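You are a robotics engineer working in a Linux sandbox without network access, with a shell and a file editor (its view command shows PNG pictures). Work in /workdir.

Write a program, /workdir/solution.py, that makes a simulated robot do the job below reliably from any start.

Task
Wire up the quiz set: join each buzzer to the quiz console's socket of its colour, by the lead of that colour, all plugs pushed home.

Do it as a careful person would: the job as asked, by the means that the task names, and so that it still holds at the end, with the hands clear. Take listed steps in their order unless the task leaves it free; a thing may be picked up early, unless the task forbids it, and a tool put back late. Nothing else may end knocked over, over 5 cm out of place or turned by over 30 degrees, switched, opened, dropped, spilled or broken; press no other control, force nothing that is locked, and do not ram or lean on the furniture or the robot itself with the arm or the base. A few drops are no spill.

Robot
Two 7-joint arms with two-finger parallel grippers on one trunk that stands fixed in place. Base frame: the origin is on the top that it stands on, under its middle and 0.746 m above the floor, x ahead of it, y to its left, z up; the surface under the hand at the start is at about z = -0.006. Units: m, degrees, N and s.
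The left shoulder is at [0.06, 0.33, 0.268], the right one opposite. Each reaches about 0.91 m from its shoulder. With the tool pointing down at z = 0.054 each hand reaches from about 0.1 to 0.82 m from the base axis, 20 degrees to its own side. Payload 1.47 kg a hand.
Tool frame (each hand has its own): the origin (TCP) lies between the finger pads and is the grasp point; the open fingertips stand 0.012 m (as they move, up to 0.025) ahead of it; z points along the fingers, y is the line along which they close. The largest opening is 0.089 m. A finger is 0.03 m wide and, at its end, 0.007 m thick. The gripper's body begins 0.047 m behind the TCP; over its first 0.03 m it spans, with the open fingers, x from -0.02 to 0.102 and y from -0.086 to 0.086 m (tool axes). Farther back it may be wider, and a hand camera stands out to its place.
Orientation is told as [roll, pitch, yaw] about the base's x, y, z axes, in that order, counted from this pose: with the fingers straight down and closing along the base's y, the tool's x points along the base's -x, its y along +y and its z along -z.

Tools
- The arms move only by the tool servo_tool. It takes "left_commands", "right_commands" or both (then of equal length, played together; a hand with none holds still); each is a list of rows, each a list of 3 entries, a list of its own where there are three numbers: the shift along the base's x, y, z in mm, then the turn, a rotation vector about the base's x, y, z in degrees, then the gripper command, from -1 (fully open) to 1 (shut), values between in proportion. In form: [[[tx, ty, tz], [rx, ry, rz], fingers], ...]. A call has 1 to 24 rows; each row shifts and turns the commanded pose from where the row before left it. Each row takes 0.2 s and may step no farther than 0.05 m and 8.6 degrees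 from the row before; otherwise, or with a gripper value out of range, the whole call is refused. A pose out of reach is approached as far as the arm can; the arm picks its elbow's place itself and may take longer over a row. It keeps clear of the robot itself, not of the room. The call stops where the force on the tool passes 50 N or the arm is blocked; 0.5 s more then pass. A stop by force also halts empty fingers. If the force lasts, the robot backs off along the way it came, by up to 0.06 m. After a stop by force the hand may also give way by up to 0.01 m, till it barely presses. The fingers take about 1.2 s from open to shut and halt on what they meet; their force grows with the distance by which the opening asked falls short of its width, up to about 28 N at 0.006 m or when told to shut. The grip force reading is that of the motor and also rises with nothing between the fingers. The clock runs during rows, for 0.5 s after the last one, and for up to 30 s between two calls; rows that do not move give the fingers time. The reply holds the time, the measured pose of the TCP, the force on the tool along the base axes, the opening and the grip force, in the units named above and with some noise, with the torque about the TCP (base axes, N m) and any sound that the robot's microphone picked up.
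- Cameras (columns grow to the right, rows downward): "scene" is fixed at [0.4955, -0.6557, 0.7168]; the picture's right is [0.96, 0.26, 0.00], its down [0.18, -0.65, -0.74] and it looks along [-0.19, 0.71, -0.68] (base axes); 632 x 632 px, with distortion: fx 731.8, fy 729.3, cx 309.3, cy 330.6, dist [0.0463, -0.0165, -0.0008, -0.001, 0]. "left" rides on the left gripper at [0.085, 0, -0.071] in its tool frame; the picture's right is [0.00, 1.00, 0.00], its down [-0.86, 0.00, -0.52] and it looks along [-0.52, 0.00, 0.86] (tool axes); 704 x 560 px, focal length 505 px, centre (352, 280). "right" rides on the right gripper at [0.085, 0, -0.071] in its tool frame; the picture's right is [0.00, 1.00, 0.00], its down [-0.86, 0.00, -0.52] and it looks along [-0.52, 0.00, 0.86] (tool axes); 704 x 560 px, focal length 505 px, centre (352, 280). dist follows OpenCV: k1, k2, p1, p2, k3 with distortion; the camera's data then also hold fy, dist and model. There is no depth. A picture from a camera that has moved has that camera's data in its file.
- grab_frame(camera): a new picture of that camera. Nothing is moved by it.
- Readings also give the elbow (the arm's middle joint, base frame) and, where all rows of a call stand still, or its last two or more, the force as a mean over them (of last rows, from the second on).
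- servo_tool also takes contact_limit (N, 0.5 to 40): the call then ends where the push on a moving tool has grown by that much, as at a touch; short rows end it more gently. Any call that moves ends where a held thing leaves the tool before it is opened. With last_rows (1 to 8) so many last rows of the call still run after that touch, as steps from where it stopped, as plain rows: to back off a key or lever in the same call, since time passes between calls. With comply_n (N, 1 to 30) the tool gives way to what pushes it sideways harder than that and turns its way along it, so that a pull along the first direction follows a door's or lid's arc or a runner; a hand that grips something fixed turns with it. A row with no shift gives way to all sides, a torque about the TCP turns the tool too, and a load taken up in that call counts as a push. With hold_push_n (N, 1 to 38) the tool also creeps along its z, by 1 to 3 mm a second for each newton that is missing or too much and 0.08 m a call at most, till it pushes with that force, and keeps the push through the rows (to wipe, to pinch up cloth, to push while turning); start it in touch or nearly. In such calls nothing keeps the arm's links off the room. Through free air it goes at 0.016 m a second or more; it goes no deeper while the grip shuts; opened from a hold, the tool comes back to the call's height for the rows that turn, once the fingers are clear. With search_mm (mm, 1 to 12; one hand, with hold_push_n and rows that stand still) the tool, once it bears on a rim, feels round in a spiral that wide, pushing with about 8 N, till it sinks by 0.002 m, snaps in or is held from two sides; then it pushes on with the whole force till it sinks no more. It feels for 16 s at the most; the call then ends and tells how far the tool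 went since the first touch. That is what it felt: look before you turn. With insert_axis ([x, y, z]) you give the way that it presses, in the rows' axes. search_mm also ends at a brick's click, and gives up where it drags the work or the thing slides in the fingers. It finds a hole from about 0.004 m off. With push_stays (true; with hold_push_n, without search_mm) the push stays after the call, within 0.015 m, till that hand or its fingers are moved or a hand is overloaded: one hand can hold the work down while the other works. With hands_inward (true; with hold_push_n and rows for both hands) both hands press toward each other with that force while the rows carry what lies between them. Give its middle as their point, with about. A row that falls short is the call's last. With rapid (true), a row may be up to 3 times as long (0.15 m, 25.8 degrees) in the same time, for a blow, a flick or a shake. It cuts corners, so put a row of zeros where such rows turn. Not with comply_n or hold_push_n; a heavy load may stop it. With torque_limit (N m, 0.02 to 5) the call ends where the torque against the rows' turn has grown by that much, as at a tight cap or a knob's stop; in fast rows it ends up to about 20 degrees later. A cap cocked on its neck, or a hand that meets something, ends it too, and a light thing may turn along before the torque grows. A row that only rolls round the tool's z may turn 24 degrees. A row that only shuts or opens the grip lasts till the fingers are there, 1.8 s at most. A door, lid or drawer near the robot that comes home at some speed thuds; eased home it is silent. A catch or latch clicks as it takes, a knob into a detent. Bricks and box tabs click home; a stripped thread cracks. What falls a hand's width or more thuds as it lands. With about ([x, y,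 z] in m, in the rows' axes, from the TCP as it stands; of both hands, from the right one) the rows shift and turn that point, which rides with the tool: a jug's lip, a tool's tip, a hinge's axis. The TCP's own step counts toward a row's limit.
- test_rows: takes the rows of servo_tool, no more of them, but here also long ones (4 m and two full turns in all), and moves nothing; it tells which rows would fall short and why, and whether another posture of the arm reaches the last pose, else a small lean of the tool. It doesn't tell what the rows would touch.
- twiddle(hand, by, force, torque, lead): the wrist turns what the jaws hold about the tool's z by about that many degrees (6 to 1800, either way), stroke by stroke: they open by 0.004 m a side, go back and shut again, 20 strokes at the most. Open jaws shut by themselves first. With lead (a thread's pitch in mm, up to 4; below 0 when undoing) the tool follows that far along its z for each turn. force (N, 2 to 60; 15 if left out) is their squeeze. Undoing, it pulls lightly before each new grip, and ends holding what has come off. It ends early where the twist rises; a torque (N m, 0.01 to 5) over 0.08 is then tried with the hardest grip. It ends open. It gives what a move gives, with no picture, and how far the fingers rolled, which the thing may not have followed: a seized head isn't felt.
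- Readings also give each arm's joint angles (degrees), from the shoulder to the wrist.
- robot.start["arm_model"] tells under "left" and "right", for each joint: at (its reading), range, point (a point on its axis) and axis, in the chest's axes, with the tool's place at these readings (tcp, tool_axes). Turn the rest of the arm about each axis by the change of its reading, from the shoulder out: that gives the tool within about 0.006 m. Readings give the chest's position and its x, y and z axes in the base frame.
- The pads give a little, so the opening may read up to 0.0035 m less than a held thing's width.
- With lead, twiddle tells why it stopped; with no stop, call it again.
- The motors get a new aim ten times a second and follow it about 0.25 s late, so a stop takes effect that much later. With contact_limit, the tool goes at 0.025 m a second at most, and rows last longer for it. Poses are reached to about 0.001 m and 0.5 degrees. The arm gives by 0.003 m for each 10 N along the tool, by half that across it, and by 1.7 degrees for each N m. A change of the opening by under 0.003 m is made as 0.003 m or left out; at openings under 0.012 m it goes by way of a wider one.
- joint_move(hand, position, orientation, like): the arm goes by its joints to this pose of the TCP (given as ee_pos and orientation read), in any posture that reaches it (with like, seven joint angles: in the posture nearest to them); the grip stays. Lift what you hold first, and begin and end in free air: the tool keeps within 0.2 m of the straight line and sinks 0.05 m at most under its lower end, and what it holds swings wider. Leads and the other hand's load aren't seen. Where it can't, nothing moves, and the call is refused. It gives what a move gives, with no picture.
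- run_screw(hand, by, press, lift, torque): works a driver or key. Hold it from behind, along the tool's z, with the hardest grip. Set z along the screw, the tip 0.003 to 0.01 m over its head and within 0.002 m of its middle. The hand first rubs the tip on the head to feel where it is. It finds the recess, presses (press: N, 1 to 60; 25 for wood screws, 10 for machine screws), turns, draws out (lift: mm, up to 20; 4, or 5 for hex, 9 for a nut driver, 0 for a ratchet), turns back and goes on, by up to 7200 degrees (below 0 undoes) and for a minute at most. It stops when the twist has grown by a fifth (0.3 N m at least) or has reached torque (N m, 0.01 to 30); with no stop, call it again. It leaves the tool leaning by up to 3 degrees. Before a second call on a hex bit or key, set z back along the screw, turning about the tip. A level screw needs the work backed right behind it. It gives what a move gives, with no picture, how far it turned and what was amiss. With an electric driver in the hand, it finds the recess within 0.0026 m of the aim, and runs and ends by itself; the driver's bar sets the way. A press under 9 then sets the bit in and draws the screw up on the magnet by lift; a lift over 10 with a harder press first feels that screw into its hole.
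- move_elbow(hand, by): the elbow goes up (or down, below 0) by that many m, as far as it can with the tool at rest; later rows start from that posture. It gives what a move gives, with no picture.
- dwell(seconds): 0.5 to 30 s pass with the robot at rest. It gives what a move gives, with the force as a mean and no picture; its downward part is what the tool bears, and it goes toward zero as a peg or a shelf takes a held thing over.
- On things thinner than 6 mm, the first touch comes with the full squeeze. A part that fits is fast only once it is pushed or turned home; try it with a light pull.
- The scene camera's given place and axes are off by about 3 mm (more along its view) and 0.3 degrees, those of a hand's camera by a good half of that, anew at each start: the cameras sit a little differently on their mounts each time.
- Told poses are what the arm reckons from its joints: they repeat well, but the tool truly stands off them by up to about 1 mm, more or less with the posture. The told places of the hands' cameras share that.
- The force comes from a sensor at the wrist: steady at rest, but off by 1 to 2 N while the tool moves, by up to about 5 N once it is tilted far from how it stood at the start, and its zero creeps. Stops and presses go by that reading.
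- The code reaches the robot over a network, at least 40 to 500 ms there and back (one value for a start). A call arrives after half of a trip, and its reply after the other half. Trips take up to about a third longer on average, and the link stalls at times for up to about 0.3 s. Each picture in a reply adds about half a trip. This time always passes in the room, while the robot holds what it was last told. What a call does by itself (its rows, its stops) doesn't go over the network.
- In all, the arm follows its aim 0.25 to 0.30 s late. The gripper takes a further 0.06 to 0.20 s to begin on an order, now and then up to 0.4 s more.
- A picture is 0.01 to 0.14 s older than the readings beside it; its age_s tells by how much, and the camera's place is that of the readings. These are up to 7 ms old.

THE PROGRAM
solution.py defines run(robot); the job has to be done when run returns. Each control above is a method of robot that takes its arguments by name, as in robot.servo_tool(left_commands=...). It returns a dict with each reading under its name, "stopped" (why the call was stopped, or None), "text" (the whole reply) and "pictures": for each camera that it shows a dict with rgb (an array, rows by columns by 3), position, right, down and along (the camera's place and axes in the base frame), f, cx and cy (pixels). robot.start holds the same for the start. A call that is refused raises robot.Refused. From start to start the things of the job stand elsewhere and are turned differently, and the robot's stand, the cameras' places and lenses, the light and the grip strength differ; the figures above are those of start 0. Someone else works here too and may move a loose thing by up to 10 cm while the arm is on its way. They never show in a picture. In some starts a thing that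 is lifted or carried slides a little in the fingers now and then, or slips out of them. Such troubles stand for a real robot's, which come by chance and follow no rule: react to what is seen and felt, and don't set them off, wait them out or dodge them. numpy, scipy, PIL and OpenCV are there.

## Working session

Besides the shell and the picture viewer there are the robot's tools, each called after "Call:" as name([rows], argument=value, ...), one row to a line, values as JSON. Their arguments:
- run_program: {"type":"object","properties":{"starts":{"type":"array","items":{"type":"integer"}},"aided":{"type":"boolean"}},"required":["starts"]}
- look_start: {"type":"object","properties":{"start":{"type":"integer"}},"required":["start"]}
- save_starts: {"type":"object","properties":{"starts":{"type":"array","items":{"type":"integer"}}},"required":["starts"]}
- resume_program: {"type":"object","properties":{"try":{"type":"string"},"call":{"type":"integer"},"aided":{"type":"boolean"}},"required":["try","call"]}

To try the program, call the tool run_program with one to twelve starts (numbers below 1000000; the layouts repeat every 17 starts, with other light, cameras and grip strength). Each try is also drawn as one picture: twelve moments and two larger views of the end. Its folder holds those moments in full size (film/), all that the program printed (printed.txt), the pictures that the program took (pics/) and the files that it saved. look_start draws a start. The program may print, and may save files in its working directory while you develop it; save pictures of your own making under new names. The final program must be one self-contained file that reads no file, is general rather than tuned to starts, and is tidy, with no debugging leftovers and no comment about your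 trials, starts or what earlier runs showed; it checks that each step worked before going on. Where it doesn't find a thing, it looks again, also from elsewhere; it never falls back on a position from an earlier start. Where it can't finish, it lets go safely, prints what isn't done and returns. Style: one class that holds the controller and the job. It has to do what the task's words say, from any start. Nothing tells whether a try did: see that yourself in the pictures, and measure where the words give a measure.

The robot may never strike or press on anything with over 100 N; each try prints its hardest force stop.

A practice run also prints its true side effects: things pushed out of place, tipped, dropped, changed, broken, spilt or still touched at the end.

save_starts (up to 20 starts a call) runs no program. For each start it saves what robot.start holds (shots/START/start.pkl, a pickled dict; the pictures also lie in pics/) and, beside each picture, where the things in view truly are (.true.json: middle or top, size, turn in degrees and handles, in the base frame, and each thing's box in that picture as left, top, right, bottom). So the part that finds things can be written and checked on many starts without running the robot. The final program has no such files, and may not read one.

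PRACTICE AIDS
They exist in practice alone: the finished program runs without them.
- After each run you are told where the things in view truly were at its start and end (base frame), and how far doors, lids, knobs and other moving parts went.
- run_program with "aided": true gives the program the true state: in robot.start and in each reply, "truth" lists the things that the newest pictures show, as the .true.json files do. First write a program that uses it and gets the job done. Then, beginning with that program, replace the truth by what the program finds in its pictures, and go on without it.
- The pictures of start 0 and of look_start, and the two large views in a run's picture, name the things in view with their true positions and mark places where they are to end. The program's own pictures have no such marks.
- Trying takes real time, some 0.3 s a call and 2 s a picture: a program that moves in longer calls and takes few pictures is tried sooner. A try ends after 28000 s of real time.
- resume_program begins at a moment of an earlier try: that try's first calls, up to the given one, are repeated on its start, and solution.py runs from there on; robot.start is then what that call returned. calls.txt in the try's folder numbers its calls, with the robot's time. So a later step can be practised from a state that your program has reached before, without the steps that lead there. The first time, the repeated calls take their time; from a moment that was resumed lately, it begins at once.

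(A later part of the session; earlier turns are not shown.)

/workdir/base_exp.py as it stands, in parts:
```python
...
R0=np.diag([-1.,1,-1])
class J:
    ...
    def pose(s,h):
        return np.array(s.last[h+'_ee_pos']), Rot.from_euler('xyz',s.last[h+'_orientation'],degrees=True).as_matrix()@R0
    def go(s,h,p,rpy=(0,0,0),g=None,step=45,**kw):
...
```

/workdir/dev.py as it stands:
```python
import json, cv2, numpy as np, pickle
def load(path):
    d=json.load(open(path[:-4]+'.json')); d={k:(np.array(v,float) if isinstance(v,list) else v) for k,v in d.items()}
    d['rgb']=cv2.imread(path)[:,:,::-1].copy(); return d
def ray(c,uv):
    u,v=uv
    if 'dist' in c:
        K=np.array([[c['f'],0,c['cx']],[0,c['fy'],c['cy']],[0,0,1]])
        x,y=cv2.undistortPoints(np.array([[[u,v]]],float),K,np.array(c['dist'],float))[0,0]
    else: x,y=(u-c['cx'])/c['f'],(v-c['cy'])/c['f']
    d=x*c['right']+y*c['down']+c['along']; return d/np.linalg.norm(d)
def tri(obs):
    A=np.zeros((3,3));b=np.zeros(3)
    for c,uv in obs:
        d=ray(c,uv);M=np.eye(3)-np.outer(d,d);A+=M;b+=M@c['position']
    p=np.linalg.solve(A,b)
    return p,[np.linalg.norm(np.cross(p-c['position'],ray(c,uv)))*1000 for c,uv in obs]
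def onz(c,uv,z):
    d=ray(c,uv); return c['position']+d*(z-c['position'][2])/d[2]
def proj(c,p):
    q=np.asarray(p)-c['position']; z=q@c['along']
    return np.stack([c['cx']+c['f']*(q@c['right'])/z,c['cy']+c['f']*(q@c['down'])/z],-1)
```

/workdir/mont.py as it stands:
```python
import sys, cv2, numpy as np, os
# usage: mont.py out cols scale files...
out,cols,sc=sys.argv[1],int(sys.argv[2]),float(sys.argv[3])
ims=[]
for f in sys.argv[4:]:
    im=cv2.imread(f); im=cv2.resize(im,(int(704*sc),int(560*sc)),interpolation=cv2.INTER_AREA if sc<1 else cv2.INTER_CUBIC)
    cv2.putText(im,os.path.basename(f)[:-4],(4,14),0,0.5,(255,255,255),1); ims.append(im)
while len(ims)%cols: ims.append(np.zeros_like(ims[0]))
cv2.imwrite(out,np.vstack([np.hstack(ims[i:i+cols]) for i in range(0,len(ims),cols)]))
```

View /workdir/view/a.png

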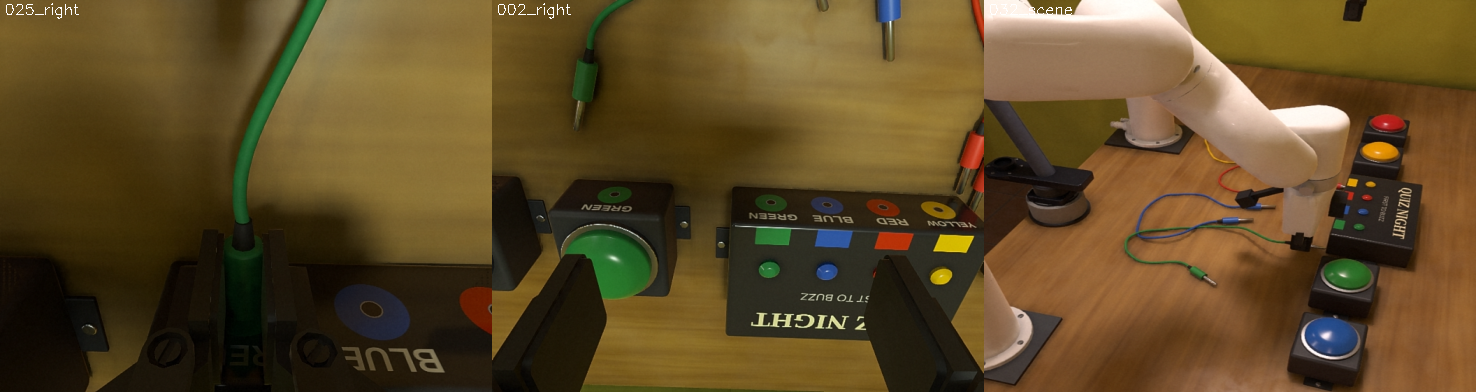

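Call:
save_starts(starts=[17,18,19,20,21,22,23,24,25,26,27,28,29,30,31,32,33,35,40,45])

```text
shots/17: start.pkl, pics/000_scene.true.json, pics/000_right.true.json, pics/000_left.true.json
shots/18: start.pkl, pics/000_scene.true.json, pics/000_right.true.json, pics/000_left.true.json
shots/19: start.pkl, pics/000_scene.true.json, pics/000_right.true.json, pics/000_left.true.json
shots/20: start.pkl, pics/000_scene.true.json, pics/000_right.true.json, pics/000_left.true.json
shots/21: start.pkl, pics/000_scene.true.json, pics/000_right.true.json, pics/000_left.true.json
shots/22: start.pkl, pics/000_scene.true.json, pics/000_right.true.json, pics/000_left.true.json
shots/23: start.pkl, pics/000_scene.true.json, pics/000_right.true.json, pics/000_left.true.json
shots/24: start.pkl, pics/000_scene.true.json, pics/000_right.true.json, pics/000_left.true.json
shots/25: start.pkl, pics/000_scene.true.json, pics/000_right.true.json, pics/000_left.true.json
shots/26: start.pkl, pics/000_scene.true.json, pics/000_right.true.json, pics/000_left.true.json
shots/27: start.pkl, pics/000_scene.true.json, pics/000_right.true.json, pics/000_left.true.json
shots/28: start.pkl, pics/000_scene.true.json, pics/000_right.true.json, pics/000_left.true.json
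shots/29: start.pkl, pics/000_scene.true.json, pics/000_right.true.json, pics/000_left.true.json
shots/30: start.pkl, pics/000_scene.true.json, pics/000_right.true.json, pics/000_left.true.json
shots/31: start.pkl, pics/000_scene.true.json, pics/000_right.true.json, pics/000_left.true.json
shots/32: start.pkl, pics/000_scene.true.json, pics/000_right.true.json, pics/000_left.true.json
shots/33: start.pkl, pics/000_scene.true.json, pics/000_right.true.json, pics/000_left.true.json
shots/35: start.pkl, pics/000_scene.true.json, pics/000_right.true.json, pics/000_left.true.json
shots/40: start.pkl, pics/000_scene.true.json, pics/000_right.true.json, pics/000_left.true.json
shots/45: start.pkl, pics/000_scene.true.json, pics/000_right.true.json, pics/000_left.true.json
```

```bash
cd /workdir
python3 - <<'EOF'
from dev import *
import os
rows=[]
for s in sorted(map(int,os.listdir('shots'))):
    for cam in ('left','right','scene'):
        c=load(f'shots/{s}/pics/000_{cam}.png'); T=json.load(open(f'shots/{s}/pics/000_{cam}.true.json'))['things']
        if cam=='scene': continue
        for t in T:
            if 'plug' not in t['name']: continue
            y=np.radians(t['yaw']+90); d=np.array([np.cos(y),np.sin(y),0]); n=np.array([-d[1],d[0],0]); b=np.array(t['centre'])-0.009*d
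            uv=proj(c,b)
            if not(25<uv[0]<680 and 25<uv[1]<350): continue
            u,v=uv.round().astype(int)
            fg=np.median(c['rgb'][v-4:v+5,u-3:u+4].reshape(-1,3),0)
            bg=np.median(c['rgb'][max(v-50,0):v+50,max(u-50,0):u+50].reshape(-1,3),0)
            rows.append((t['name'][0],s,cam,fg,bg,cv2.resize(c['rgb'][v-25:v+25,u-25:u+25],(70,70))))
img=np.full((700,1400,3),255,np.uint8)
col=dict(r=(0,0,255),y=(0,190,220),g=(0,160,0),b=(255,0,0))
def lc(p): p=np.log(p+8.); return np.array([p[0]-p[1],p[1]-p[2]])
for k,s,cam,fg,bg,_ in rows:
    a=lc(fg);b=lc(bg)
    cv2.circle(img,(int(300+a[0]*180),int(450-a[1]*180)),3,col[k],-1); cv2.circle(img,(int(300+b[0]*180),int(450-b[1]*180)),2,(80,80,80),-1)
    e=a-b; cv2.circle(img,(int(1100+e[0]*180),int(300-e[1]*180)),3,col[k],-1)
for x,y in ((300,450),(1100,300)):
    cv2.line(img,(x-290,y),(x+290,y),(0,0,0)); cv2.line(img,(x,0),(x,700),(0,0,0))
    for t in (-1.5,-1,-.5,.5,1,1.5): cv2.circle(img,(int(x+t*180),y),2,(0,0,0),-1); cv2.circle(img,(x,int(y+t*180)),2,(0,0,0),-1)
hard=sorted([r for r in rows if r[0] in 'ry'],key=lambda r:np.linalg.norm((lc(r[3])-lc(r[4]))*[1,.6]))[:40]
strip=np.vstack([np.hstack([r[5][:,:,::-1] for r in hard[i:i+20]]) for i in (0,20)])
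cv2.imwrite('view/a.png',np.vstack([img,strip])); print(len(rows))
for r in hard[:14]: print(r[:5])
EOF
```

```text
218
('y', 33, 'left', array([128.,  93.,  23.]), array([71., 51., 13.]))
('y', 27, 'left', array([140., 107.,  28.]), array([72., 54., 18.]))
('y', 27, 'left', array([133., 101.,  25.]), array([72., 54., 19.]))
('y', 33, 'left', array([146., 110.,  27.]), array([84., 62., 23.]))
('y', 3, 'left', array([187., 123.,  35.]), array([121.,  65.,  26.]))
('y', 11, 'left', array([209., 141.,  35.]), array([141.,  85.,  40.]))
('r', 23, 'right', array([165.,  74.,  31.]), array([144.,  95.,  34.]))
('r', 29, 'left', array([168.,  74.,  70.]), array([158. , 102.5,  76. ]))
('y', 16, 'left', array([204., 162.,  53.]), array([127.,  93.,  60.]))
('y', 10, 'left', array([123.,  92.,  21.]), array([76., 53., 26.]))
('r', 19, 'left', array([179.,  83.,  62.]), array([128.,  91.,  72.]))
('y', 16, 'left', array([176., 135.,  37.]), array([109.,  76.,  44.]))
('y', 45, 'left', array([136.,  85.,  21.]), array([82., 42., 22.]))
('r', 25, 'left', array([203.,  69.,  50.]), array([155.,  83.,  56.]))
```

View /workdir/view/a.png

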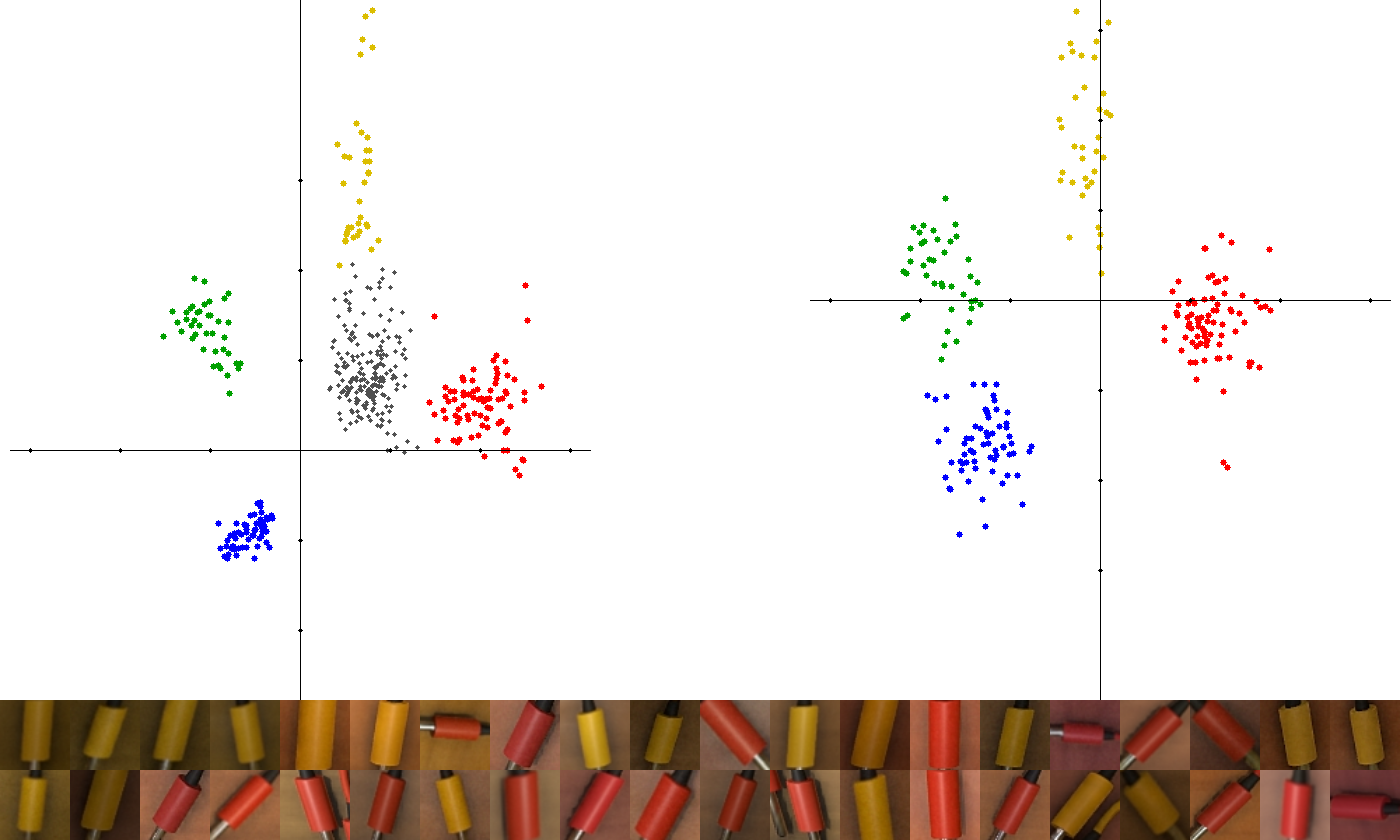

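```bash
cd /workdir; cp base_exp.py solution.py; cat >> solution.py <<'EOF'
def run(robot):
    j=J(robot); h='right'
    S=np.array([0.06,-0.33])
    def show():
        L=j.last; print('    ',L[h+'_joint angles'],L[h+'_elbow'],L.get("right joints allow a turn about the tool's z of"))
    def test(p,rpy):
        p0,Ra=j.pose(h); R=Rot.from_euler('xyz',rpy,degrees=True).as_matrix()@R0
        r=robot.test_rows(right_commands=[[((np.array(p)-p0)*1000).tolist(),Rot.from_matrix(R@Ra.T).as_rotvec(degrees=True).tolist(),-1]])
        return r['text'][:200]
    az=20;u=np.array([np.cos(np.radians(az)),np.sin(np.radians(az))])
    for D in (0.3,0.45,0.6):
        p=[*(S+D*u),0.13]
        j.go(h,p,(0,0,az-40)); show()
        for rel in (0,15,30,45,60): print('  test',D,rel,test([p[0],p[1],0.04],(0,0,az+rel)))
        for rel in (-15,0,15,30):
            j.go(h,p,(0,0,az+rel)); show()
        j.go(h,p,(0,0,az-40)); show()
    j.go(h,(0.5,-0.2,0.2),(0,0,-90)); show()
    for D in (0.70,0.72,0.74,0.78,0.82):
        for tilt in (0,10,20,30):
            print(D,tilt,test([0.06+D,-0.33,0.04],(-tilt,0,-90))[:110])
    for p in ((0.15,-0.15,0.04),(0.12,-0.1,0.04),(0.13,0.01,0.025),(0.10,0.0,0.025),(0.25,-0.33,0.025),(0.22,-0.33,0.025)):
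        print(p,test(p,(0,0,-90)))
EOF
```

```text
(no output)
```

Call:
run_program(starts=[0])

```text
start 0: the program ran to its end; ended at 44 s after 60 calls; force stops 0; side effects: none; picture: runs/005_start0/film.png
truly, at the start (base frame, m): yellow lead middle [0.247, 0.342, -0.004]; yellow plug middle [0.393, 0.335, 0.001], turned -73.0 degrees; yellow plug middle [0.351, 0.408, 0.001], turned -93.0 degrees; red lead middle [0.338, 0.21, -0.004]; red plug middle [0.461, 0.197, 0.001], turned -89.0 degrees; red plug middle [0.484, 0.216, 0.001], turned -92.0 degrees; blue lead middle [0.215, 0.04, -0.001]; blue plug middle [0.35, 0.103, 0.001], turned -76.0 degrees; blue plug middle [0.319, 0.047, 0.001], turned -68.0 degrees; green lead middle [0.25, -0.051, -0.003]; green plug middle [0.405, -0.118, 0.001], turned -111.0 degrees; green plug middle [0.31, -0.119, 0.001], turned -120.0 degrees
truly, at the end (base frame, m): yellow plug middle [0.393, 0.335, 0.001], turned -73.0 degrees; yellow plug middle [0.351, 0.408, 0.001], turned -93.0 degrees; red lead middle [0.338, 0.21, -0.004]; red plug middle [0.461, 0.197, 0.001], turned -89.0 degrees; red plug middle [0.484, 0.216, 0.001], turned -92.0 degrees; blue lead middle [0.215, 0.04, -0.001]; blue plug middle [0.319, 0.047, 0.001], turned -68.0 degrees; green lead middle [0.25, -0.051, -0.003]; green plug middle [0.405, -0.118, 0.001], turned -111.0 degrees; green plug middle [0.31, -0.119, 0.001], turned -120.0 degrees
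 would fall short: row 1 (row 1: the arm is stretched; short by 0.084 m and 5.0 degrees; no clear po
0.72 30 right hand would fall short: row 1 (row 1: the arm is stretched; short by 0.115 m and 10.0 degrees; no clear p
0.74 0 right hand would fall short: row 1 (row 1: the arm is stretched; short by 0.021 m and 0.0 degrees; no clear po
0.74 10 right hand would fall short: row 1 (row 1: the arm is stretched; short by 0.067 m and 2.0 degrees; no clear po
0.74 20 right hand would fall short: row 1 (row 1: the arm is stretched; short by 0.103 m and 6.0 degrees; no clear po
0.74 30 right hand would fall short: row 1 (row 1: the arm is stretched; short by 0.133 m and 11.0 degrees; no clear p
0.78 0 right hand would fall short: row 1 (row 1: the arm is stretched; short by 0.069 m and 0.0 degrees; no clear po
0.78 10 right hand would fall short: row 1 (row 1: the arm is stretched; short by 0.109 m and 3.0 degrees; no clear po
0.78 20 right hand would fall short: row 1 (row 1: the arm is stretched; short by 0.141 m and 7.0 degrees; no clear po
0.78 30 right hand would fall short: row 1 (row 1: the arm is stretched; short by 0.167 m and 12.0 degrees; no clear p
0.82 0 right hand would fall short: row 1 (row 1: the arm is stretched; short by 0.114 m and 0.0 degrees; no clear po
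0.82 10 right hand would fall short: row 1 (row 1: the arm is stretched; short by 0.149 m and 3.0 degrees; no clear po
0.82 20 right hand would fall short: row 1 (row 1: the arm is stretched; short by 0.179 m and 9.0 degrees; no clear po
0.82 30 right hand would fall short: row 1 (row 1: the arm is stretched; short by 0.203 m and 14.0 degrees; no clear p
(0.15, -0.15, 0.04) right hand would fall short: row 1 (row 1: the arm would meet the robot's body; short by 0.012 m and 0.0 degrees; another posture of the arm reaches the last pose)
(0.12, -0.1, 0.04) every row is in reach
(0.13, 0.01, 0.025) every row is in reach
(0.1, 0.0, 0.025) right hand would fall short: row 1 (row 1: the arm would meet the robot's body; short by 0.02 m and 0.0 degrees; no clear posture reaches the last pose from here)
(0.25, -0.33, 0.025) right hand would fall short: row 1 (row 1: the arm would meet the robot's body; short by 0.024 m and 0.0 degrees; another posture of the arm reaches the last pose)
(0.22, -0.33, 0.025) right hand would fall short: row 1 (row 1: the arm would meet the robot's body; short by 0.055 m and 0.0 degrees; no clear posture reaches the last pose from here; it does with the tool turned by [0.0
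```

```bash
cd /workdir; d=$(ls -d runs/* | tail -1); echo $d; cat $d/printed.txt | sed 's/F \[.*grip//; s/ F \[.*\] w / w /; s/right hand would fall short: row 1//' | cut -c1-190 | head -75
```

```text
runs/005_start0
go right [ 0.3419 -0.2274  0.13  ] (0, 0, -20) -> [0.3415, -0.2277, 0.1299] [-0.1, 0.0, -20.1] w 0.0887 0.1 None t 1.9 [] 1.1s
     [26.4, -25.6, -6.6, 158.6, -4.0, 47.0, -136.8] [-0.008, -0.3711, 0.5551] [360.0, -80.0]
  test 0.3 0 every row is in reach
  test 0.3 15 every row is in reach
  test 0.3 30 every row is in reach
  test 0.3 45 every row is in reach
  test 0.3 60  (row 1: joint 7 at its end (1 is at the shoulder); short by 0.008 m and 9.0 degrees; another posture of the arm reaches the last pose)
go right [ 0.3419 -0.2274  0.13  ] (0, 0, 5) -> [0.3417, -0.2272, 0.1302] [0.1, 0.1, 5.2] w 0.0887 0.0 None t 4.8 [] 0.9s
     [31.1, -25.9, -11.7, 158.6, -6.7, 47.1, -160.0] [-0.0048, -0.381, 0.554] [360.0, -60.0]
go right [ 0.3419 -0.2274  0.13  ] (0, 0, 20) -> [0.3427, -0.2267, 0.1301] [0.1, 0.1, 19.7] w 0.0887 0.1 None t 6.0 [] 0.7s
     [33.9, -25.9, -14.4, 158.4, -8.4, 47.2, -173.1] [-0.001, -0.3871, 0.554] [360.0, -40.0]
go right [ 0.3419 -0.2274  0.13  ] (0, 0, 35) -> [0.3415, -0.228, 0.1297] [-0.1, -0.4, 35.1] w 0.0887 0.1 None t 7.2 [] 1.0s
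     [57.1, -32.2, -38.7, 158.1, -25.5, 50.5, -175.3] [0.0222, -0.45, 0.5379] [360.0, -30.0]
go right [ 0.3419 -0.2274  0.13  ] (0, 0, 50) -> [0.342, -0.2267, 0.1301] [-0.3, 0.0, 50.2] w 0.0887 0.2 None t 8.4 [] 0.7s
     [78.4, -45.5, -58.0, 155.6, -43.9, 61.2, -175.2] [0.0651, -0.524, 0.4928] [360.0, -10.0]
go right [ 0.3419 -0.2274  0.13  ] (0, 0, -20) -> [0.3424, -0.2276, 0.1297] [0.1, 0.2, -20.1] w 0.0887 0.0 None t 11.1 [] 1.5s
     [67.1, -36.4, -48.5, 156.9, -33.0, 54.2, -114.2] [0.0401, -0.4799, 0.5251] [360.0, -80.0]
go right [ 0.4829 -0.1761  0.13  ] (0, 0, -20) -> [0.4828, -0.1765, 0.131] [0.0, 0.2, -20.1] w 0.0887 0.1 None t 12.7 [] 1.3s
     [89.8, 11.8, -71.3, 129.1, 15.2, 48.3, -151.4] [0.11, -0.2541, 0.551] [360.0, -30.0]
  test 0.45 0 every row is in reach
  test 0.45 15 every row is in reach
  test 0.45 30 every row is in reach
  test 0.45 45 every row is in reach
  test 0.45 60  (row 1: joint 7 at its end (1 is at the shoulder); short by 0.013 m and 14.0 degrees; another posture of the arm reaches the last pose)
go right [ 0.4829 -0.1761  0.13  ] (0, 0, 5) -> [0.4824, -0.1763, 0.1294] [0.2, -0.2, 5.1] w 0.0887 0.2 None t 15.6 [] 0.9s
     [84.2, 8.9, -65.2, 129.8, 11.3, 46.8, -173.6] [0.114, -0.268, 0.554] [360.0, 0.0]
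go right [ 0.4829 -0.1761  0.13  ] (0, 0, 20) -> [0.4826, -0.1753, 0.1296] [-0.1, -0.2, 20.1] w 0.0887 0.0 None t 18.7 [] 1.6s
     [-36.9, 7.2, 57.7, 129.7, -8.6, 46.5, -173.5] [0.1382, -0.333, 0.555] [350.0, -40.0]
go right [ 0.4829 -0.1761  0.13  ] (0, 0, 35) -> [0.4833, -0.1768, 0.1306] [0.1, 0.1, 35.0] w 0.0887 0.1 None t 19.9 [] 1.0s
     [-57.1, 20.7, 80.0, 128.3, -26.4, 51.2, -175.5] [0.164, -0.3959, 0.5391] [360.0, -20.0]
go right [ 0.4829 -0.1761  0.13  ] (0, 0, 50) -> [0.4831, -0.1753, 0.1298] [-0.2, 0.0, 49.7] w 0.0887 0.1 None t 21.3 [] 0.7s
     [-60.0, 40.9, 88.4, 126.2, -47.8, 62.6, -175.0] [0.2019, -0.4709, 0.4882] [360.0, -10.0]
go right [ 0.4829 -0.1761  0.13  ] (0, 0, -20) -> [0.4826, -0.1766, 0.1303] [0.2, -0.1, -20.0] w 0.0887 0.1 None t 23.9 [] 1.5s
     [-59.7, 27.1, 83.8, 128.1, -34.1, 53.7, -115.0] [0.1751, -0.4229, 0.526] [310.0, -80.0]
go right [ 0.6238 -0.1248  0.13  ] (0, 0, -20) -> [0.6235, -0.1245, 0.1289] [-0.3, 0.2, -19.8] w 0.0887 0.1 None t 25.6 [] 1.3s
     [-22.1, 46.2, 57.9, 89.4, -41.3, 68.3, -116.2] [0.2912, -0.3748, 0.451] [320.0, -70.0]
  test 0.6 0 every row is in reach
  test 0.6 15 every row is in reach
  test 0.6 30 every row is in reach
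  test 0.6 45  (row 1: joint 7 at its end (1 is at the shoulder); short by 0.013 m and 12.0 degrees; another posture of the arm reaches the last pose)
  test 0.6 60  (row 1: joint 7 at its end (1 is at the shoulder); short by 0.024 m and 27.0 degrees; another posture of the arm reaches the last pose)
go right [ 0.6238 -0.1248  0.13  ] (0, 0, 5) -> [0.6242, -0.1251, 0.1303] [0.2, 0.0, 5.2] w 0.0887 0.0 None t 28.5 [] 0.8s
     [-24.8, 49.3, 62.9, 89.2, -45.6, 70.3, -139.2] [0.295, -0.387, 0.4409] [340.0, -40.0]
go right [ 0.6238 -0.1248  0.13  ] (0, 0, 20) -> [0.6241, -0.1248, 0.13] [0.1, 0.0, 19.6] w 0.0887 0.2 None t 29.7 [] 0.7s
     [-25.5, 50.6, 64.6, 89.0, -47.3, 71.3, -152.8] [0.2982, -0.3909, 0.4369] [360.0, -30.0]
go right [ 0.6238 -0.1248  0.13  ] (0, 0, 35) -> [0.6233, -0.1247, 0.1302] [0.1, 0.0, 35.4] w 0.0887 0.1 None t 30.9 [] 0.9s
     [-26.4, 51.8, 66.5, 89.0, -49.1, 72.3, -167.6] [0.2993, -0.3951, 0.4328] [360.0, -10.0]
go right [ 0.6238 -0.1248  0.13  ] (0, 0, 50) -> [0.6239, -0.1248, 0.13] [0.0, -0.2, 49.8] w 0.0887 0.2 None t 32.3 [] 0.7s
     [-30.8, 67.3, 83.5, 87.4, -66.9, 84.9, -175.5] [0.3209, -0.4251, 0.376] [360.0, 0.0]
go right [ 0.6238 -0.1248  0.13  ] (0, 0, -20) -> [0.6242, -0.1247, 0.1299] [-0.3, 0.0, -20.0] w 0.0887 0.0 None t 34.9 [] 1.4s
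     [-29.2, 61.2, 77.0, 87.3, -60.2, 80.3, -107.9] [0.3141, -0.4128, 0.3988] [310.0, -70.0]
go right [ 0.5 -0.2  0.2] (0, 0, -90) -> [0.4991, -0.2007, 0.2002] [0.0, 0.0, -90.3] w 0.0887 0.0 None t 37.5 [] 1.7s
     [-66.7, 40.7, 97.5, 119.4, -42.7, 72.7, -41.2] [0.181, -0.4801, 0.4949] [240.0, -150.0]
0.7 0 every row is in reach
0.7 10  (row 1: the arm is stretched; short by 0.023 m and 1.0 degrees; no clear po
0.7 20  (row 1: the arm is stretched; short by 0.066 m and 4.0 degrees; no clear po
0.7 30  (row 1: the arm is stretched; short by 0.097 m and 8.0 degrees; no clear po
0.72 0 every row is in reach
0.72 10  (row 1: the arm is stretched; short by 0.046 m and 1.0 degrees; no clear po
0.72 20  (row 1: the arm is stretched; short by 0.084 m and 5.0 degrees; no clear po
0.72 30  (row 1: the arm is stretched; short by 0.115 m and 10.0 degrees; no clear p
0.74 0  (row 1: the arm is stretched; short by 0.021 m and 0.0 degrees; no clear po
0.74 10  (row 1: the arm is stretched; short by 0.067 m and 2.0 degrees; no clear po
0.74 20  (row 1: the arm is stretched; short by 0.103 m and 6.0 degrees; no clear po
0.74 30  (row 1: the arm is stretched; short by 0.133 m and 11.0 degrees; no clear p
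0.78 0  (row 1: the arm is stretched; short by 0.069 m and 0.0 degrees; no clear po
0.78 10  (row 1: the arm is stretched; short by 0.109 m and 3.0 degrees; no clear po
0.78 20  (row 1: the arm is stretched; short by 0.141 m and 7.0 degrees; no clear po
0.78 30  (row 1: the arm is stretched; short by 0.167 m and 12.0 degrees; no clear p
0.82 0  (row 1: the arm is stretched; short by 0.114 m and 0.0 degrees; no clear po
0.82 10  (row 1: the arm is stretched; short by 0.149 m and 3.0 degrees; no clear po
0.82 20  (row 1: the arm is stretched; short by 0.179 m and 9.0 degrees; no clear po
0.82 30  (row 1: the arm is stretched; short by 0.203 m and 14.0 degrees; no clear p
(0.15, -0.15, 0.04)  (row 1: the arm would meet the robot's body; short by 0.012 m and 0.0 degrees; another posture of the arm reaches the last pose)
(0.12, -0.1, 0.04) every row is in reach
```

```bash
cd /workdir
mkdir -p src; cat > src/a_head.py <<'EOF'
"""Wires up a quiz set: each buzzer to the console's socket of its colour.

Lengths are in metres and angles in radians unless a name says otherwise.
A hand's pose is [x, y, z, tilt about x, tilt about y, yaw]; its yaw is not
wrapped, so that it also tells how far the wrist is wound.
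"""
from itertools import product
from types import SimpleNamespace as Record

import cv2
import numpy as np
from scipy.optimize import least_squares, minimize
from scipy.spatial.transform import Rotation

HANDS = ("left", "right")
COLOURS = ("red", "yellow", "green", "blue")
DEG = np.pi / 180
UP = np.array([0.0, 0.0, 1.0])
TOOL_DOWN = np.diag([-1.0, 1.0, -1.0])

# The gripper.
FULL_OPENING = 0.0887
FINGER_REACH = 0.0249       # from the TCP to the tips of nearly shut fingers

# Usual sizes of the things; they are scaled by what is measured.
SOCKET_HEIGHT = 0.028
SOCKET_PITCH = 0.0471
DISC_RADIUS = 0.0133
DOME_HEIGHT = 0.066
DOME_SETBACK = 0.043
PIN_LENGTH, PIN_RADIUS = 0.028, 0.00315
BARREL_LENGTH, BARREL_RADIUS = 0.028, 0.00705
BOOT_LENGTH, BOOT_RADII = 0.010, (0.0041, 0.0030)
CORD_RADIUS = 0.0023


# ---------------------------------------------------------------- geometry

def unit(vector):
    return vector / np.linalg.norm(vector, axis=-1, keepdims=True)


def heading(yaw):
    return np.array([np.cos(yaw), np.sin(yaw), 0.0])


def bearing(vector):
    return np.arctan2(vector[1], vector[0])


def wrap(angle):
    return (angle + np.pi) % (2 * np.pi) - np.pi


def apart(a, b):
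    """The distance between two points as seen from above."""
    return np.linalg.norm(np.asarray(a)[..., :2] - np.asarray(b)[..., :2], axis=-1)


def turn(rotation_vector):
    return Rotation.from_rotvec(rotation_vector).as_matrix()


def tool_axes(pose):
    return turn([pose[3], pose[4], 0.0]) @ turn(UP * pose[5]) @ TOOL_DOWN


def pose_of(position, axes):
    normal = np.cross(UP, -axes[:, 2])
    tilt = normal / np.sinc(np.arccos(np.clip(-axes[2, 2], -1, 1)) / np.pi)
    return np.array([*position, *tilt[:2], bearing(-(turn(-tilt) @ axes)[:, 0])])


def shifted(pose, shift):
    return pose + np.concatenate([shift, np.zeros(3)])


def block(xs, ys, zs):
    return np.array(list(product(xs, ys, zs)))


def hand_blocks(opening):
    """The gripper and its camera as convex blocks in the tool frame."""
    half = opening / 2
    tip = FINGER_REACH - 0.013 * (opening / FULL_OPENING) ** 3
    blocks = [np.vstack([block((-0.021, 0.021), (-0.045, 0.045), (-0.047,)),
                         block((-0.038, 0.038), (-0.055, 0.055), (-0.110, -0.170))]),
              block((0.066, 0.104), (-0.022, 0.022), (-0.046, -0.095))]
    for side in (-1, 1):
        def section(width, inner, outer, back):
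            return block((-width, width), (side * (half + inner), side * (half + outer)), (tip - back,))
        blocks += [np.vstack([section(0.015, 0, 0.007, 0), section(0.015, 0, 0.007, 0.018)]),
                   np.vstack([section(0.015, 0, 0.013, 0.018), section(0.015, 0, 0.013, 0.038)]),
                   np.vstack([section(0.015, 0.002, 0.020, 0.036), section(0.015, 0.002, 0.038, 0.058),
                              section(0.015, 0.002, 0.044, 0.085)])]
    return blocks


# ---------------------------------------------------------------- pictures

def make_view(picture):
    """A picture as an ideal pinhole camera would have taken it."""
    lens = np.array([[picture["f"], 0, picture["cx"]],
                     [0, picture.get("fy", picture["f"]), picture["cy"]], [0, 0, 1.0]])
    rgb = np.ascontiguousarray(picture["rgb"][..., :3])
    if picture.get("dist") is not None:
        rgb = cv2.undistort(rgb, lens, np.array(picture["dist"], float))
    axes = np.array([picture[name] for name in ("right", "down", "along")], float)
    return Record(rgb=rgb.astype(np.float32), eye=np.array(picture["position"], float), matrix=lens @ axes)


def project(view, points):
    image = (points - view.eye) @ view.matrix.T
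    return image[..., :2] / np.maximum(image[..., 2:], 1e-3)


def rays(view, pixels):
    return unit(np.insert(np.asarray(pixels, float), 2, 1.0, axis=-1) @ np.linalg.inv(view.matrix).T)


def meet_plane(eye, directions, point, normal):
    return eye + directions * ((point - eye) @ normal / (directions @ normal))[..., None]


def at_height(view, pixels, height):
    return meet_plane(view.eye, rays(view, pixels), UP * height, UP)


def sample(image, pixels, outside=0.0):
    """The image's values at these pixels, interpolated."""
    flat = np.asarray(pixels, np.float32).reshape(-1, 2)
    grid = np.resize(flat, (-(-len(flat) // 1024), 1024, 2)) if len(flat) > 1024 else flat[None]
    values = cv2.remap(image, grid, None, cv2.INTER_LINEAR, borderValue=(outside,) * 4)
    return values.reshape(-1, *image.shape[2:])[:len(flat)].reshape(np.shape(pixels)[:-1] + image.shape[2:])


def ramp(values, low, high):
    return np.clip((values - low) / (high - low), 0, 1).astype(np.float32)


def strength(rgb, colour):
    """How much of a colour there is; about nought on black and grey."""
    weights = {"red": (1, -1.4, 0), "yellow": (0, 1, -1), "green": (-1, 1, 0), "blue": (-1, 0, 1)}
    return rgb @ np.float32(weights[colour])


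def colour_name(rgb):
    red, green, blue = rgb
    if red < max(green, blue):
        return "green" if green > blue else "blue"
    return "yellow" if green - blue > 0.46 * (red - min(green, blue)) else "red"


def ellipse_points(ellipse, scale, count=72):
    """Points round a centre, on an OpenCV ellipse that is enlarged by each scale."""
    centre, size, degrees = ellipse
    angles = np.arange(count) * 2 * np.pi / count
    ring = np.stack([np.cos(angles), np.sin(angles)], 1) * size / 2 @ turn(UP * degrees * DEG)[:2, :2].T
    return np.array(centre) + np.multiply.outer(scale, ring)


def round_patches(view, colour):
    """Ellipses of one colour on a dark ground."""
    level = cv2.GaussianBlur(strength(view.rgb, colour), (0, 0), 1.0)
    found = []
    for threshold in np.geomspace(7, 170, 16):
        for outline in cv2.findContours(np.uint8(level > threshold), cv2.RETR_LIST, cv2.CHAIN_APPROX_NONE)[0]:
            if not 50 < len(outline) < 800 or cv2.contourArea(outline, True) > -150:
                continue
            ellipse = centre, size, degrees = cv2.fitEllipse(outline)
            if min(size) < 0.25 * max(size):
                continue
            local = (outline[:, 0] - np.array(centre)) @ turn(UP * degrees * DEG)[:2, :2]
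            misfit = np.std(np.linalg.norm(2 * local / size, axis=1))
            if misfit > 0.05:
                continue
            inside, outside = sample(level, ellipse_points(ellipse, np.array([0.7, 1.3])))
            name = colour_name(np.median(sample(view.rgb, ellipse_points(ellipse, 0.7)), axis=0))
            if name == colour and np.percentile(outside, 60) < 0.45 * np.median(inside) < 1.4 * threshold:
                found.append(Record(ellipse=ellipse, misfit=misfit, level=level, centre=np.array(centre),
                                    hollow=sample(level, np.array([centre]))[0] < 0.5 * np.median(inside)))
    patches = []
    for patch in sorted(found, key=lambda each: each.misfit):
        if all(apart(patch.centre, other.centre) > min(other.ellipse[1]) / 2 for other in patches):
            patches.append(patch)
    return patches


def find_domes(view, table):
    """The buzzers' buttons in a picture, as (colour, place)."""
    for colour in COLOURS:
        for patch in round_patches(view, colour):
            rim = at_height(view, ellipse_points(patch.ellipse, 1.0), table + DOME_HEIGHT)
            width, length = sorted(cv2.fitEllipse(np.float32(rim[:, :2] * 1000))[1])
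            if 50 < width < 80 and length < 1.5 * width:
                yield colour, rim.mean(axis=0)


def find_discs(view, table):
    """The sockets in a picture, as (colour, rough place, rays to the edge of the coloured disc)."""
    for colour in COLOURS:
        for patch in round_patches(view, colour):
            place = at_height(view, patch.centre, table + SOCKET_HEIGHT)
            rim = rays(view, ellipse_points(patch.ellipse, 1.0))
            radius = np.linalg.norm(rim - rim.mean(axis=0), axis=1).max() * np.linalg.norm(place - view.eye)
            if not patch.hollow or not 0.75 < radius / DISC_RADIUS < 1.35:
                continue
            spokes = ellipse_points(patch.ellipse, np.linspace(0.8, 1.2, 41))
            profile = sample(patch.level, spokes)
            fall = np.maximum(profile[:-1] - profile[1:], 0) ** 3 + 1e-9
            edge = ((spokes[:-1] + spokes[1:]) / 2 * fall[..., None]).sum(axis=0) / fall.sum(axis=0)[:, None]
            yield colour, place, rays(view, edge)


def fit_disc(sightings, place, yaw):
    """An upright disc through the edges seen from several places: centre, yaw, radius, misfit."""
    def misses(guess):
        edges = [meet_plane(eye, edge, guess[:3], heading(guess[3])) for eye, edge in sightings]
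        return np.linalg.norm(np.vstack(edges) - guess[:3], axis=1) - guess[4]

    fit = least_squares(misses, [*place, yaw, DISC_RADIUS], loss="soft_l1", f_scale=2e-4,
                        x_scale=[1e-3, 1e-3, 1e-3, 0.05, 1e-3])
    return fit.x[:3], fit.x[3], fit.x[4], np.median(np.abs(fit.fun))
EOF
cat > t_domes.py <<'EOF'
import os,time,pickle,sys
exec(open('src/a_head.py').read())
from dev import load
np.set_printoptions(precision=3,suppress=True)
for s in sorted(map(int,os.listdir('shots'))):
    d=pickle.load(open(f'shots/{s}/start.pkl','rb')); t=time.time()
    out={c:[] for c in COLOURS}
    for cam,p in d['pictures'].items():
        for c,pl in find_domes(make_view(p),-0.006): out[c].append((cam[0],pl))
    print(s,' | '.join(c[0]+':'+''.join(k for k,_ in v)+(' (%.2f,%.2f)~%.0f'%(*np.mean([p for _,p in v],0)[:2],1000*np.ptp([p for _,p in v],axis=0).max()) if v else '') for c,v in out.items()),'%.1fs'%(time.time()-t))
P='runs/002_start0/pics/'
S={}
for n in (2,4,6,9,11,14,16,31):
    v=make_view(load(P+f'{n:03d}_right.png'))
    for c,pl,e in find_discs(v,-0.006): S.setdefault((c,pl[1]>-0.02),[]).append((v.eye,e,pl,n))
for k,o in S.items():
    r=fit_disc([x[:2] for x in o],o[0][2],0); print(k,[x[3] for x in o],np.round(r[0]*1000,1),'yaw %.2f r %.2f mis %.3f'%(r[1]/DEG,r[2]*1000,r[3]*1000))
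EOF
python3 t_domes.py
```

```text
0 r:sl (0.55,0.43)~4 | y:sl (0.55,0.30)~3 | g:sr (0.53,-0.10)~6 | b:sr (0.52,-0.24)~5 0.2s
1 r:sr (0.79,-0.11)~7 | y:sr (0.65,-0.12)~9 | g:s (0.26,-0.16)~0 | b:s (0.12,-0.17)~0 0.2s
2 r:l (0.48,0.29)~0 | y:l (0.49,0.16)~0 | g:sr (0.53,-0.24)~9 | b:s (0.54,-0.37)~0 0.2s
3 r:l (0.49,0.33)~0 | y:l (0.48,0.20)~0 | g:sr (0.46,-0.20)~3 | b:sr (0.46,-0.34)~2 0.2s
4 r:l (0.54,0.18)~0 | y:sl (0.53,0.04)~10 | g:sr (0.50,-0.36)~8 | b:sr (0.48,-0.49)~8 0.1s
5 r:l (0.53,0.40)~0 | y:sl (0.52,0.27)~4 | g:sr (0.48,-0.13)~1 | b:s (0.46,-0.27)~0 0.1s
6 r:sr (0.84,-0.28)~13 | y:sr (0.70,-0.27)~13 | g:s (0.29,-0.24)~0 | b: 0.1s
7 r:s (0.54,0.41)~0 | y:sl (0.54,0.28)~6 | g:sr (0.52,-0.12)~4 | b:sr (0.51,-0.26)~4 0.2s
8 r:sl (0.47,0.38)~12 | y:sl (0.49,0.24)~10 | g:sr (0.53,-0.16)~11 | b:sr (0.55,-0.30)~10 0.2s
9 r:l (0.50,0.23)~0 | y:sl (0.50,0.10)~13 | g:sr (0.48,-0.30)~13 | b:sr (0.48,-0.43)~12 0.2s
10 r:sl (0.51,0.33)~5 | y:sl (0.51,0.20)~6 | g:sr (0.50,-0.20)~7 | b:sr (0.50,-0.34)~6 0.2s
11 r:l (0.51,0.37)~0 | y:l (0.51,0.24)~0 | g:sr (0.51,-0.17)~7 | b:sr (0.52,-0.30)~6 0.2s
12 r:sl (0.53,0.31)~20 | y:sl (0.53,0.17)~14 | g:sr (0.52,-0.23)~4 | b:sr (0.52,-0.36)~2 0.2s
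13 r:sl (0.48,0.35)~9 | y:sl (0.49,0.22)~9 | g:sr (0.52,-0.18)~4 | b:sr (0.53,-0.31)~4 0.2s
14 r:sl (0.55,0.39)~2 | y:sl (0.53,0.25)~3 | g:sr (0.49,-0.15)~3 | b:s (0.47,-0.28)~0 0.2s
15 r:sl (0.48,0.32)~5 | y:sl (0.50,0.18)~5 | g:sr (0.54,-0.22)~4 | b:sr (0.55,-0.35)~4 0.2s
16 r:sl (0.49,0.35)~12 | y:sl (0.50,0.22)~12 | g:sr (0.51,-0.18)~10 | b:sr (0.51,-0.32)~8 0.1s
17 r:sl (0.55,0.43)~7 | y:sl (0.54,0.30)~5 | g:sr (0.53,-0.10)~7 | b:sr (0.52,-0.24)~8 0.2s
18 r:sr (0.78,-0.11)~5 | y:sr (0.65,-0.12)~4 | g:s (0.25,-0.16)~0 | b:s (0.12,-0.17)~0 0.2s
19 r:s (0.49,0.30)~0 | y:sl (0.50,0.16)~8 | g:sr (0.53,-0.24)~2 | b:sr (0.54,-0.37)~2 0.2s
20 r:sl (0.49,0.33)~4 | y:sl (0.48,0.19)~1 | g:sr (0.46,-0.21)~2 | b:sr (0.46,-0.34)~2 0.2s
21 r:sl (0.55,0.17)~11 | y:sl (0.54,0.04)~12 | g:sr (0.50,-0.36)~6 | b:sr (0.49,-0.49)~6 0.1s
22 r:sl (0.53,0.40)~9 | y:sl (0.52,0.27)~7 | g:sr (0.47,-0.13)~4 | b:s (0.46,-0.27)~0 0.1s
23 r:s (0.84,-0.29)~0 | y:r (0.70,-0.26)~0 | g:s (0.30,-0.24)~0 | b:s (0.17,-0.22)~0 0.1s
24 r:l (0.55,0.41)~0 | y:l (0.54,0.28)~0 | g:sr (0.52,-0.12)~6 | b:s (0.51,-0.25)~0 0.1s
25 r:l (0.48,0.37)~0 | y:l (0.49,0.24)~0 | g:sr (0.53,-0.16)~11 | b:sr (0.54,-0.30)~11 0.2s
26 r:l (0.49,0.24)~0 | y:s (0.48,0.10)~0 | g:sr (0.47,-0.30)~6 | b:sr (0.47,-0.43)~6 0.1s
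27 r:sl (0.51,0.34)~10 | y:sl (0.51,0.21)~10 | g:sr (0.50,-0.20)~8 | b:sr (0.50,-0.33)~9 0.2s
28 r:sl (0.51,0.36)~13 | y:sl (0.51,0.23)~12 | g:sr (0.52,-0.17)~8 | b:sr (0.52,-0.30)~8 0.2s
29 r:s (0.53,0.34)~0 | y:sl (0.53,0.19)~16 | g:sr (0.53,-0.22)~12 | b:sr (0.53,-0.35)~11 0.2s
30 r:sl (0.48,0.36)~13 | y:sl (0.49,0.23)~11 | g:sr (0.53,-0.17)~8 | b:sr (0.54,-0.30)~8 0.2s
31 r:sl (0.55,0.39)~5 | y:sl (0.53,0.25)~5 | g:sr (0.49,-0.14)~5 | b:sr (0.47,-0.28)~6 0.1s
32 r:s (0.47,0.31)~0 | y:sl (0.49,0.18)~9 | g:sr (0.53,-0.21)~8 | b:sr (0.54,-0.35)~8 0.2s
33 r:sl (0.49,0.35)~18 | y:sl (0.50,0.22)~17 | g:sr (0.51,-0.18)~7 | b:sr (0.51,-0.32)~5 0.2s
35 r:sr (0.78,-0.10)~13 | y:sr (0.65,-0.12)~13 | g:s (0.25,-0.14)~0 | b:s (0.12,-0.15)~0 0.1s
40 r:s (0.84,-0.29)~0 | y:sr (0.70,-0.27)~20 | g:s (0.30,-0.24)~0 | b:s (0.17,-0.22)~0 0.1s
45 r:l (0.51,0.37)~0 | y:sl (0.51,0.24)~21 | g:sr (0.52,-0.16)~16 | b:sr (0.52,-0.29)~16 0.2s
('red', np.True_) [2, 4, 6, 6, 9] [496.4 120.2  22.7] yaw 0.19 r 13.49 mis 0.484
('yellow', np.True_) [2, 4, 6, 9] [499.3 167.5  21.9] yaw -2.51 r 13.25 mis 0.283
('green', np.True_) [2, 4, 6, 11, 11, 14, 16, 31] [491.7  25.7  22.5] yaw -2.60 r 13.24 mis 0.371
('green', np.False_) [2, 11, 14, 16, 31] [ 485.  -103.2   21.1] yaw -3.08 r 13.30 mis 0.227
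('blue', np.True_) [2, 4, 6, 9, 11, 14, 16] [494.5  73.   21.8] yaw -2.89 r 13.28 mis 0.286
```

```bash
cd /workdir; cat > t_dims.py <<'EOF'
exec(open('src/a_head.py').read())
from dev import load
def edges(view,o,a,D):
    Lp,rp,Lb,rb,Lc,r1,r2=D
    e=view.eye-o; e1=unit(e-(e@a)*a); e2=np.cross(a,e1); dp=e@e1
    def P(t,r,ph): 
        t,r,ph=np.broadcast_arrays(t,r,ph); return o+t[:,None]*a+r[:,None]*(np.cos(ph)[:,None]*e1+np.sin(ph)[:,None]*e2)
    out=[]
    for sg in(-1,1):
        out.append(P(np.linspace(-Lb+.001,-.001,14),rb,sg*np.arccos(rb/dp)))
        out.append(P(np.linspace(.006,Lp-.002,12),rp,sg*np.arccos(rp/dp)))
        out.append(P(np.linspace(-Lb-.001,-Lb-Lc+.001,8),np.linspace(r1,r2,8),sg*np.pi/2))
        out.append(P(-Lb,rb,sg*np.linspace(95,135,8)*DEG))
    out.append(P(0,rb,np.linspace(-75,75,20)*DEG))
    out.append(P(-Lb,r1,np.linspace(-75,75,12)*DEG))
    out.append(P(-Lb-Lc,r2*0.85,np.linspace(-50,50,6)*DEG))
    out.append(P(Lp,rp*0.7,np.linspace(-45,45,6)*DEG))
    return [project(view,x) for x in out]
def score(view,img,o,a,D,h=0.7):
    s=0
    for c in edges(view,o,a,D):
        t=unit(np.gradient(c,axis=0)); n=t[:,::-1]*[1,-1]
        from scipy.ndimage import map_coordinates as mc
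        f=lambda p: np.stack([mc(img[...,k],p[:,::-1].T,order=1) for k in range(3)],1)
        s+=np.sqrt(np.linalg.norm(f(c+h*n)-f(c-h*n),axis=1)).sum()
    return s
ims=[]
for f,z in (('runs/002_start0/pics/018_right.png',0.001),('runs/002_start0/pics/021_right.png',0.001),('runs/002_start0/pics/023_right.png',0.001),('runs/002_start0/pics/027_right.png',0.001)):
    v=make_view(load(f)); x=np.array([410.3,-121.3,-21,28,3.15,28,7.05,10,4.1,3.0])
    un=lambda x:(np.array([x[0]/1e3,x[1]/1e3,z]),heading(x[2]*DEG),x[3:]/1e3)
    for sg in (3,1.5,0.8):
        img=cv2.GaussianBlur(np.sqrt(v.rgb),(0,0),sg)
        k=3 if sg==3 else 10
        r=minimize(lambda y:-score(v,img,*un(np.r_[y,x[k:]]),h=sg),x[:k],method='Nelder-Mead',options=dict(initial_simplex=x[:k]+np.vstack([np.zeros(k),np.eye(k)*0.7]),maxfev=1500)); x[:k]=r.x
    print(np.round(x,2))
    E=np.vstack(edges(v,*un(x))); c=E.mean(0).astype(int); c[1]+=10
    sub=cv2.resize(np.uint8(255*(v.rgb[c[1]-125:c[1]+115,c[0]-45:c[0]+45,::-1]/255)**.7),None,fx=3,fy=3,interpolation=cv2.INTER_CUBIC)
    for p in (E-c+[45.5,125.5])*3: cv2.circle(sub,tuple(int(q) for q in p),1,(255,0,255),-1)
    ims.append(sub)
cv2.imwrite('view/a.png',np.hstack(ims))
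EOF
python3 t_dims.py
```

```text
[ 410.46 -121.88  -21.42   27.18    3.05   28.05    6.93   10.02    3.67
    2.8 ]
[ 409.67 -121.65  -21.52   27.6     3.11   27.73    7.1    10.02    3.64
    2.76]
[ 409.26 -121.54  -21.53   27.74    3.01   27.45    7.04   10.32    3.52
    2.8 ]
[ 409.56 -122.19  -21.27   27.2     3.03   28.38    6.62    9.83    3.68
    2.78]
```

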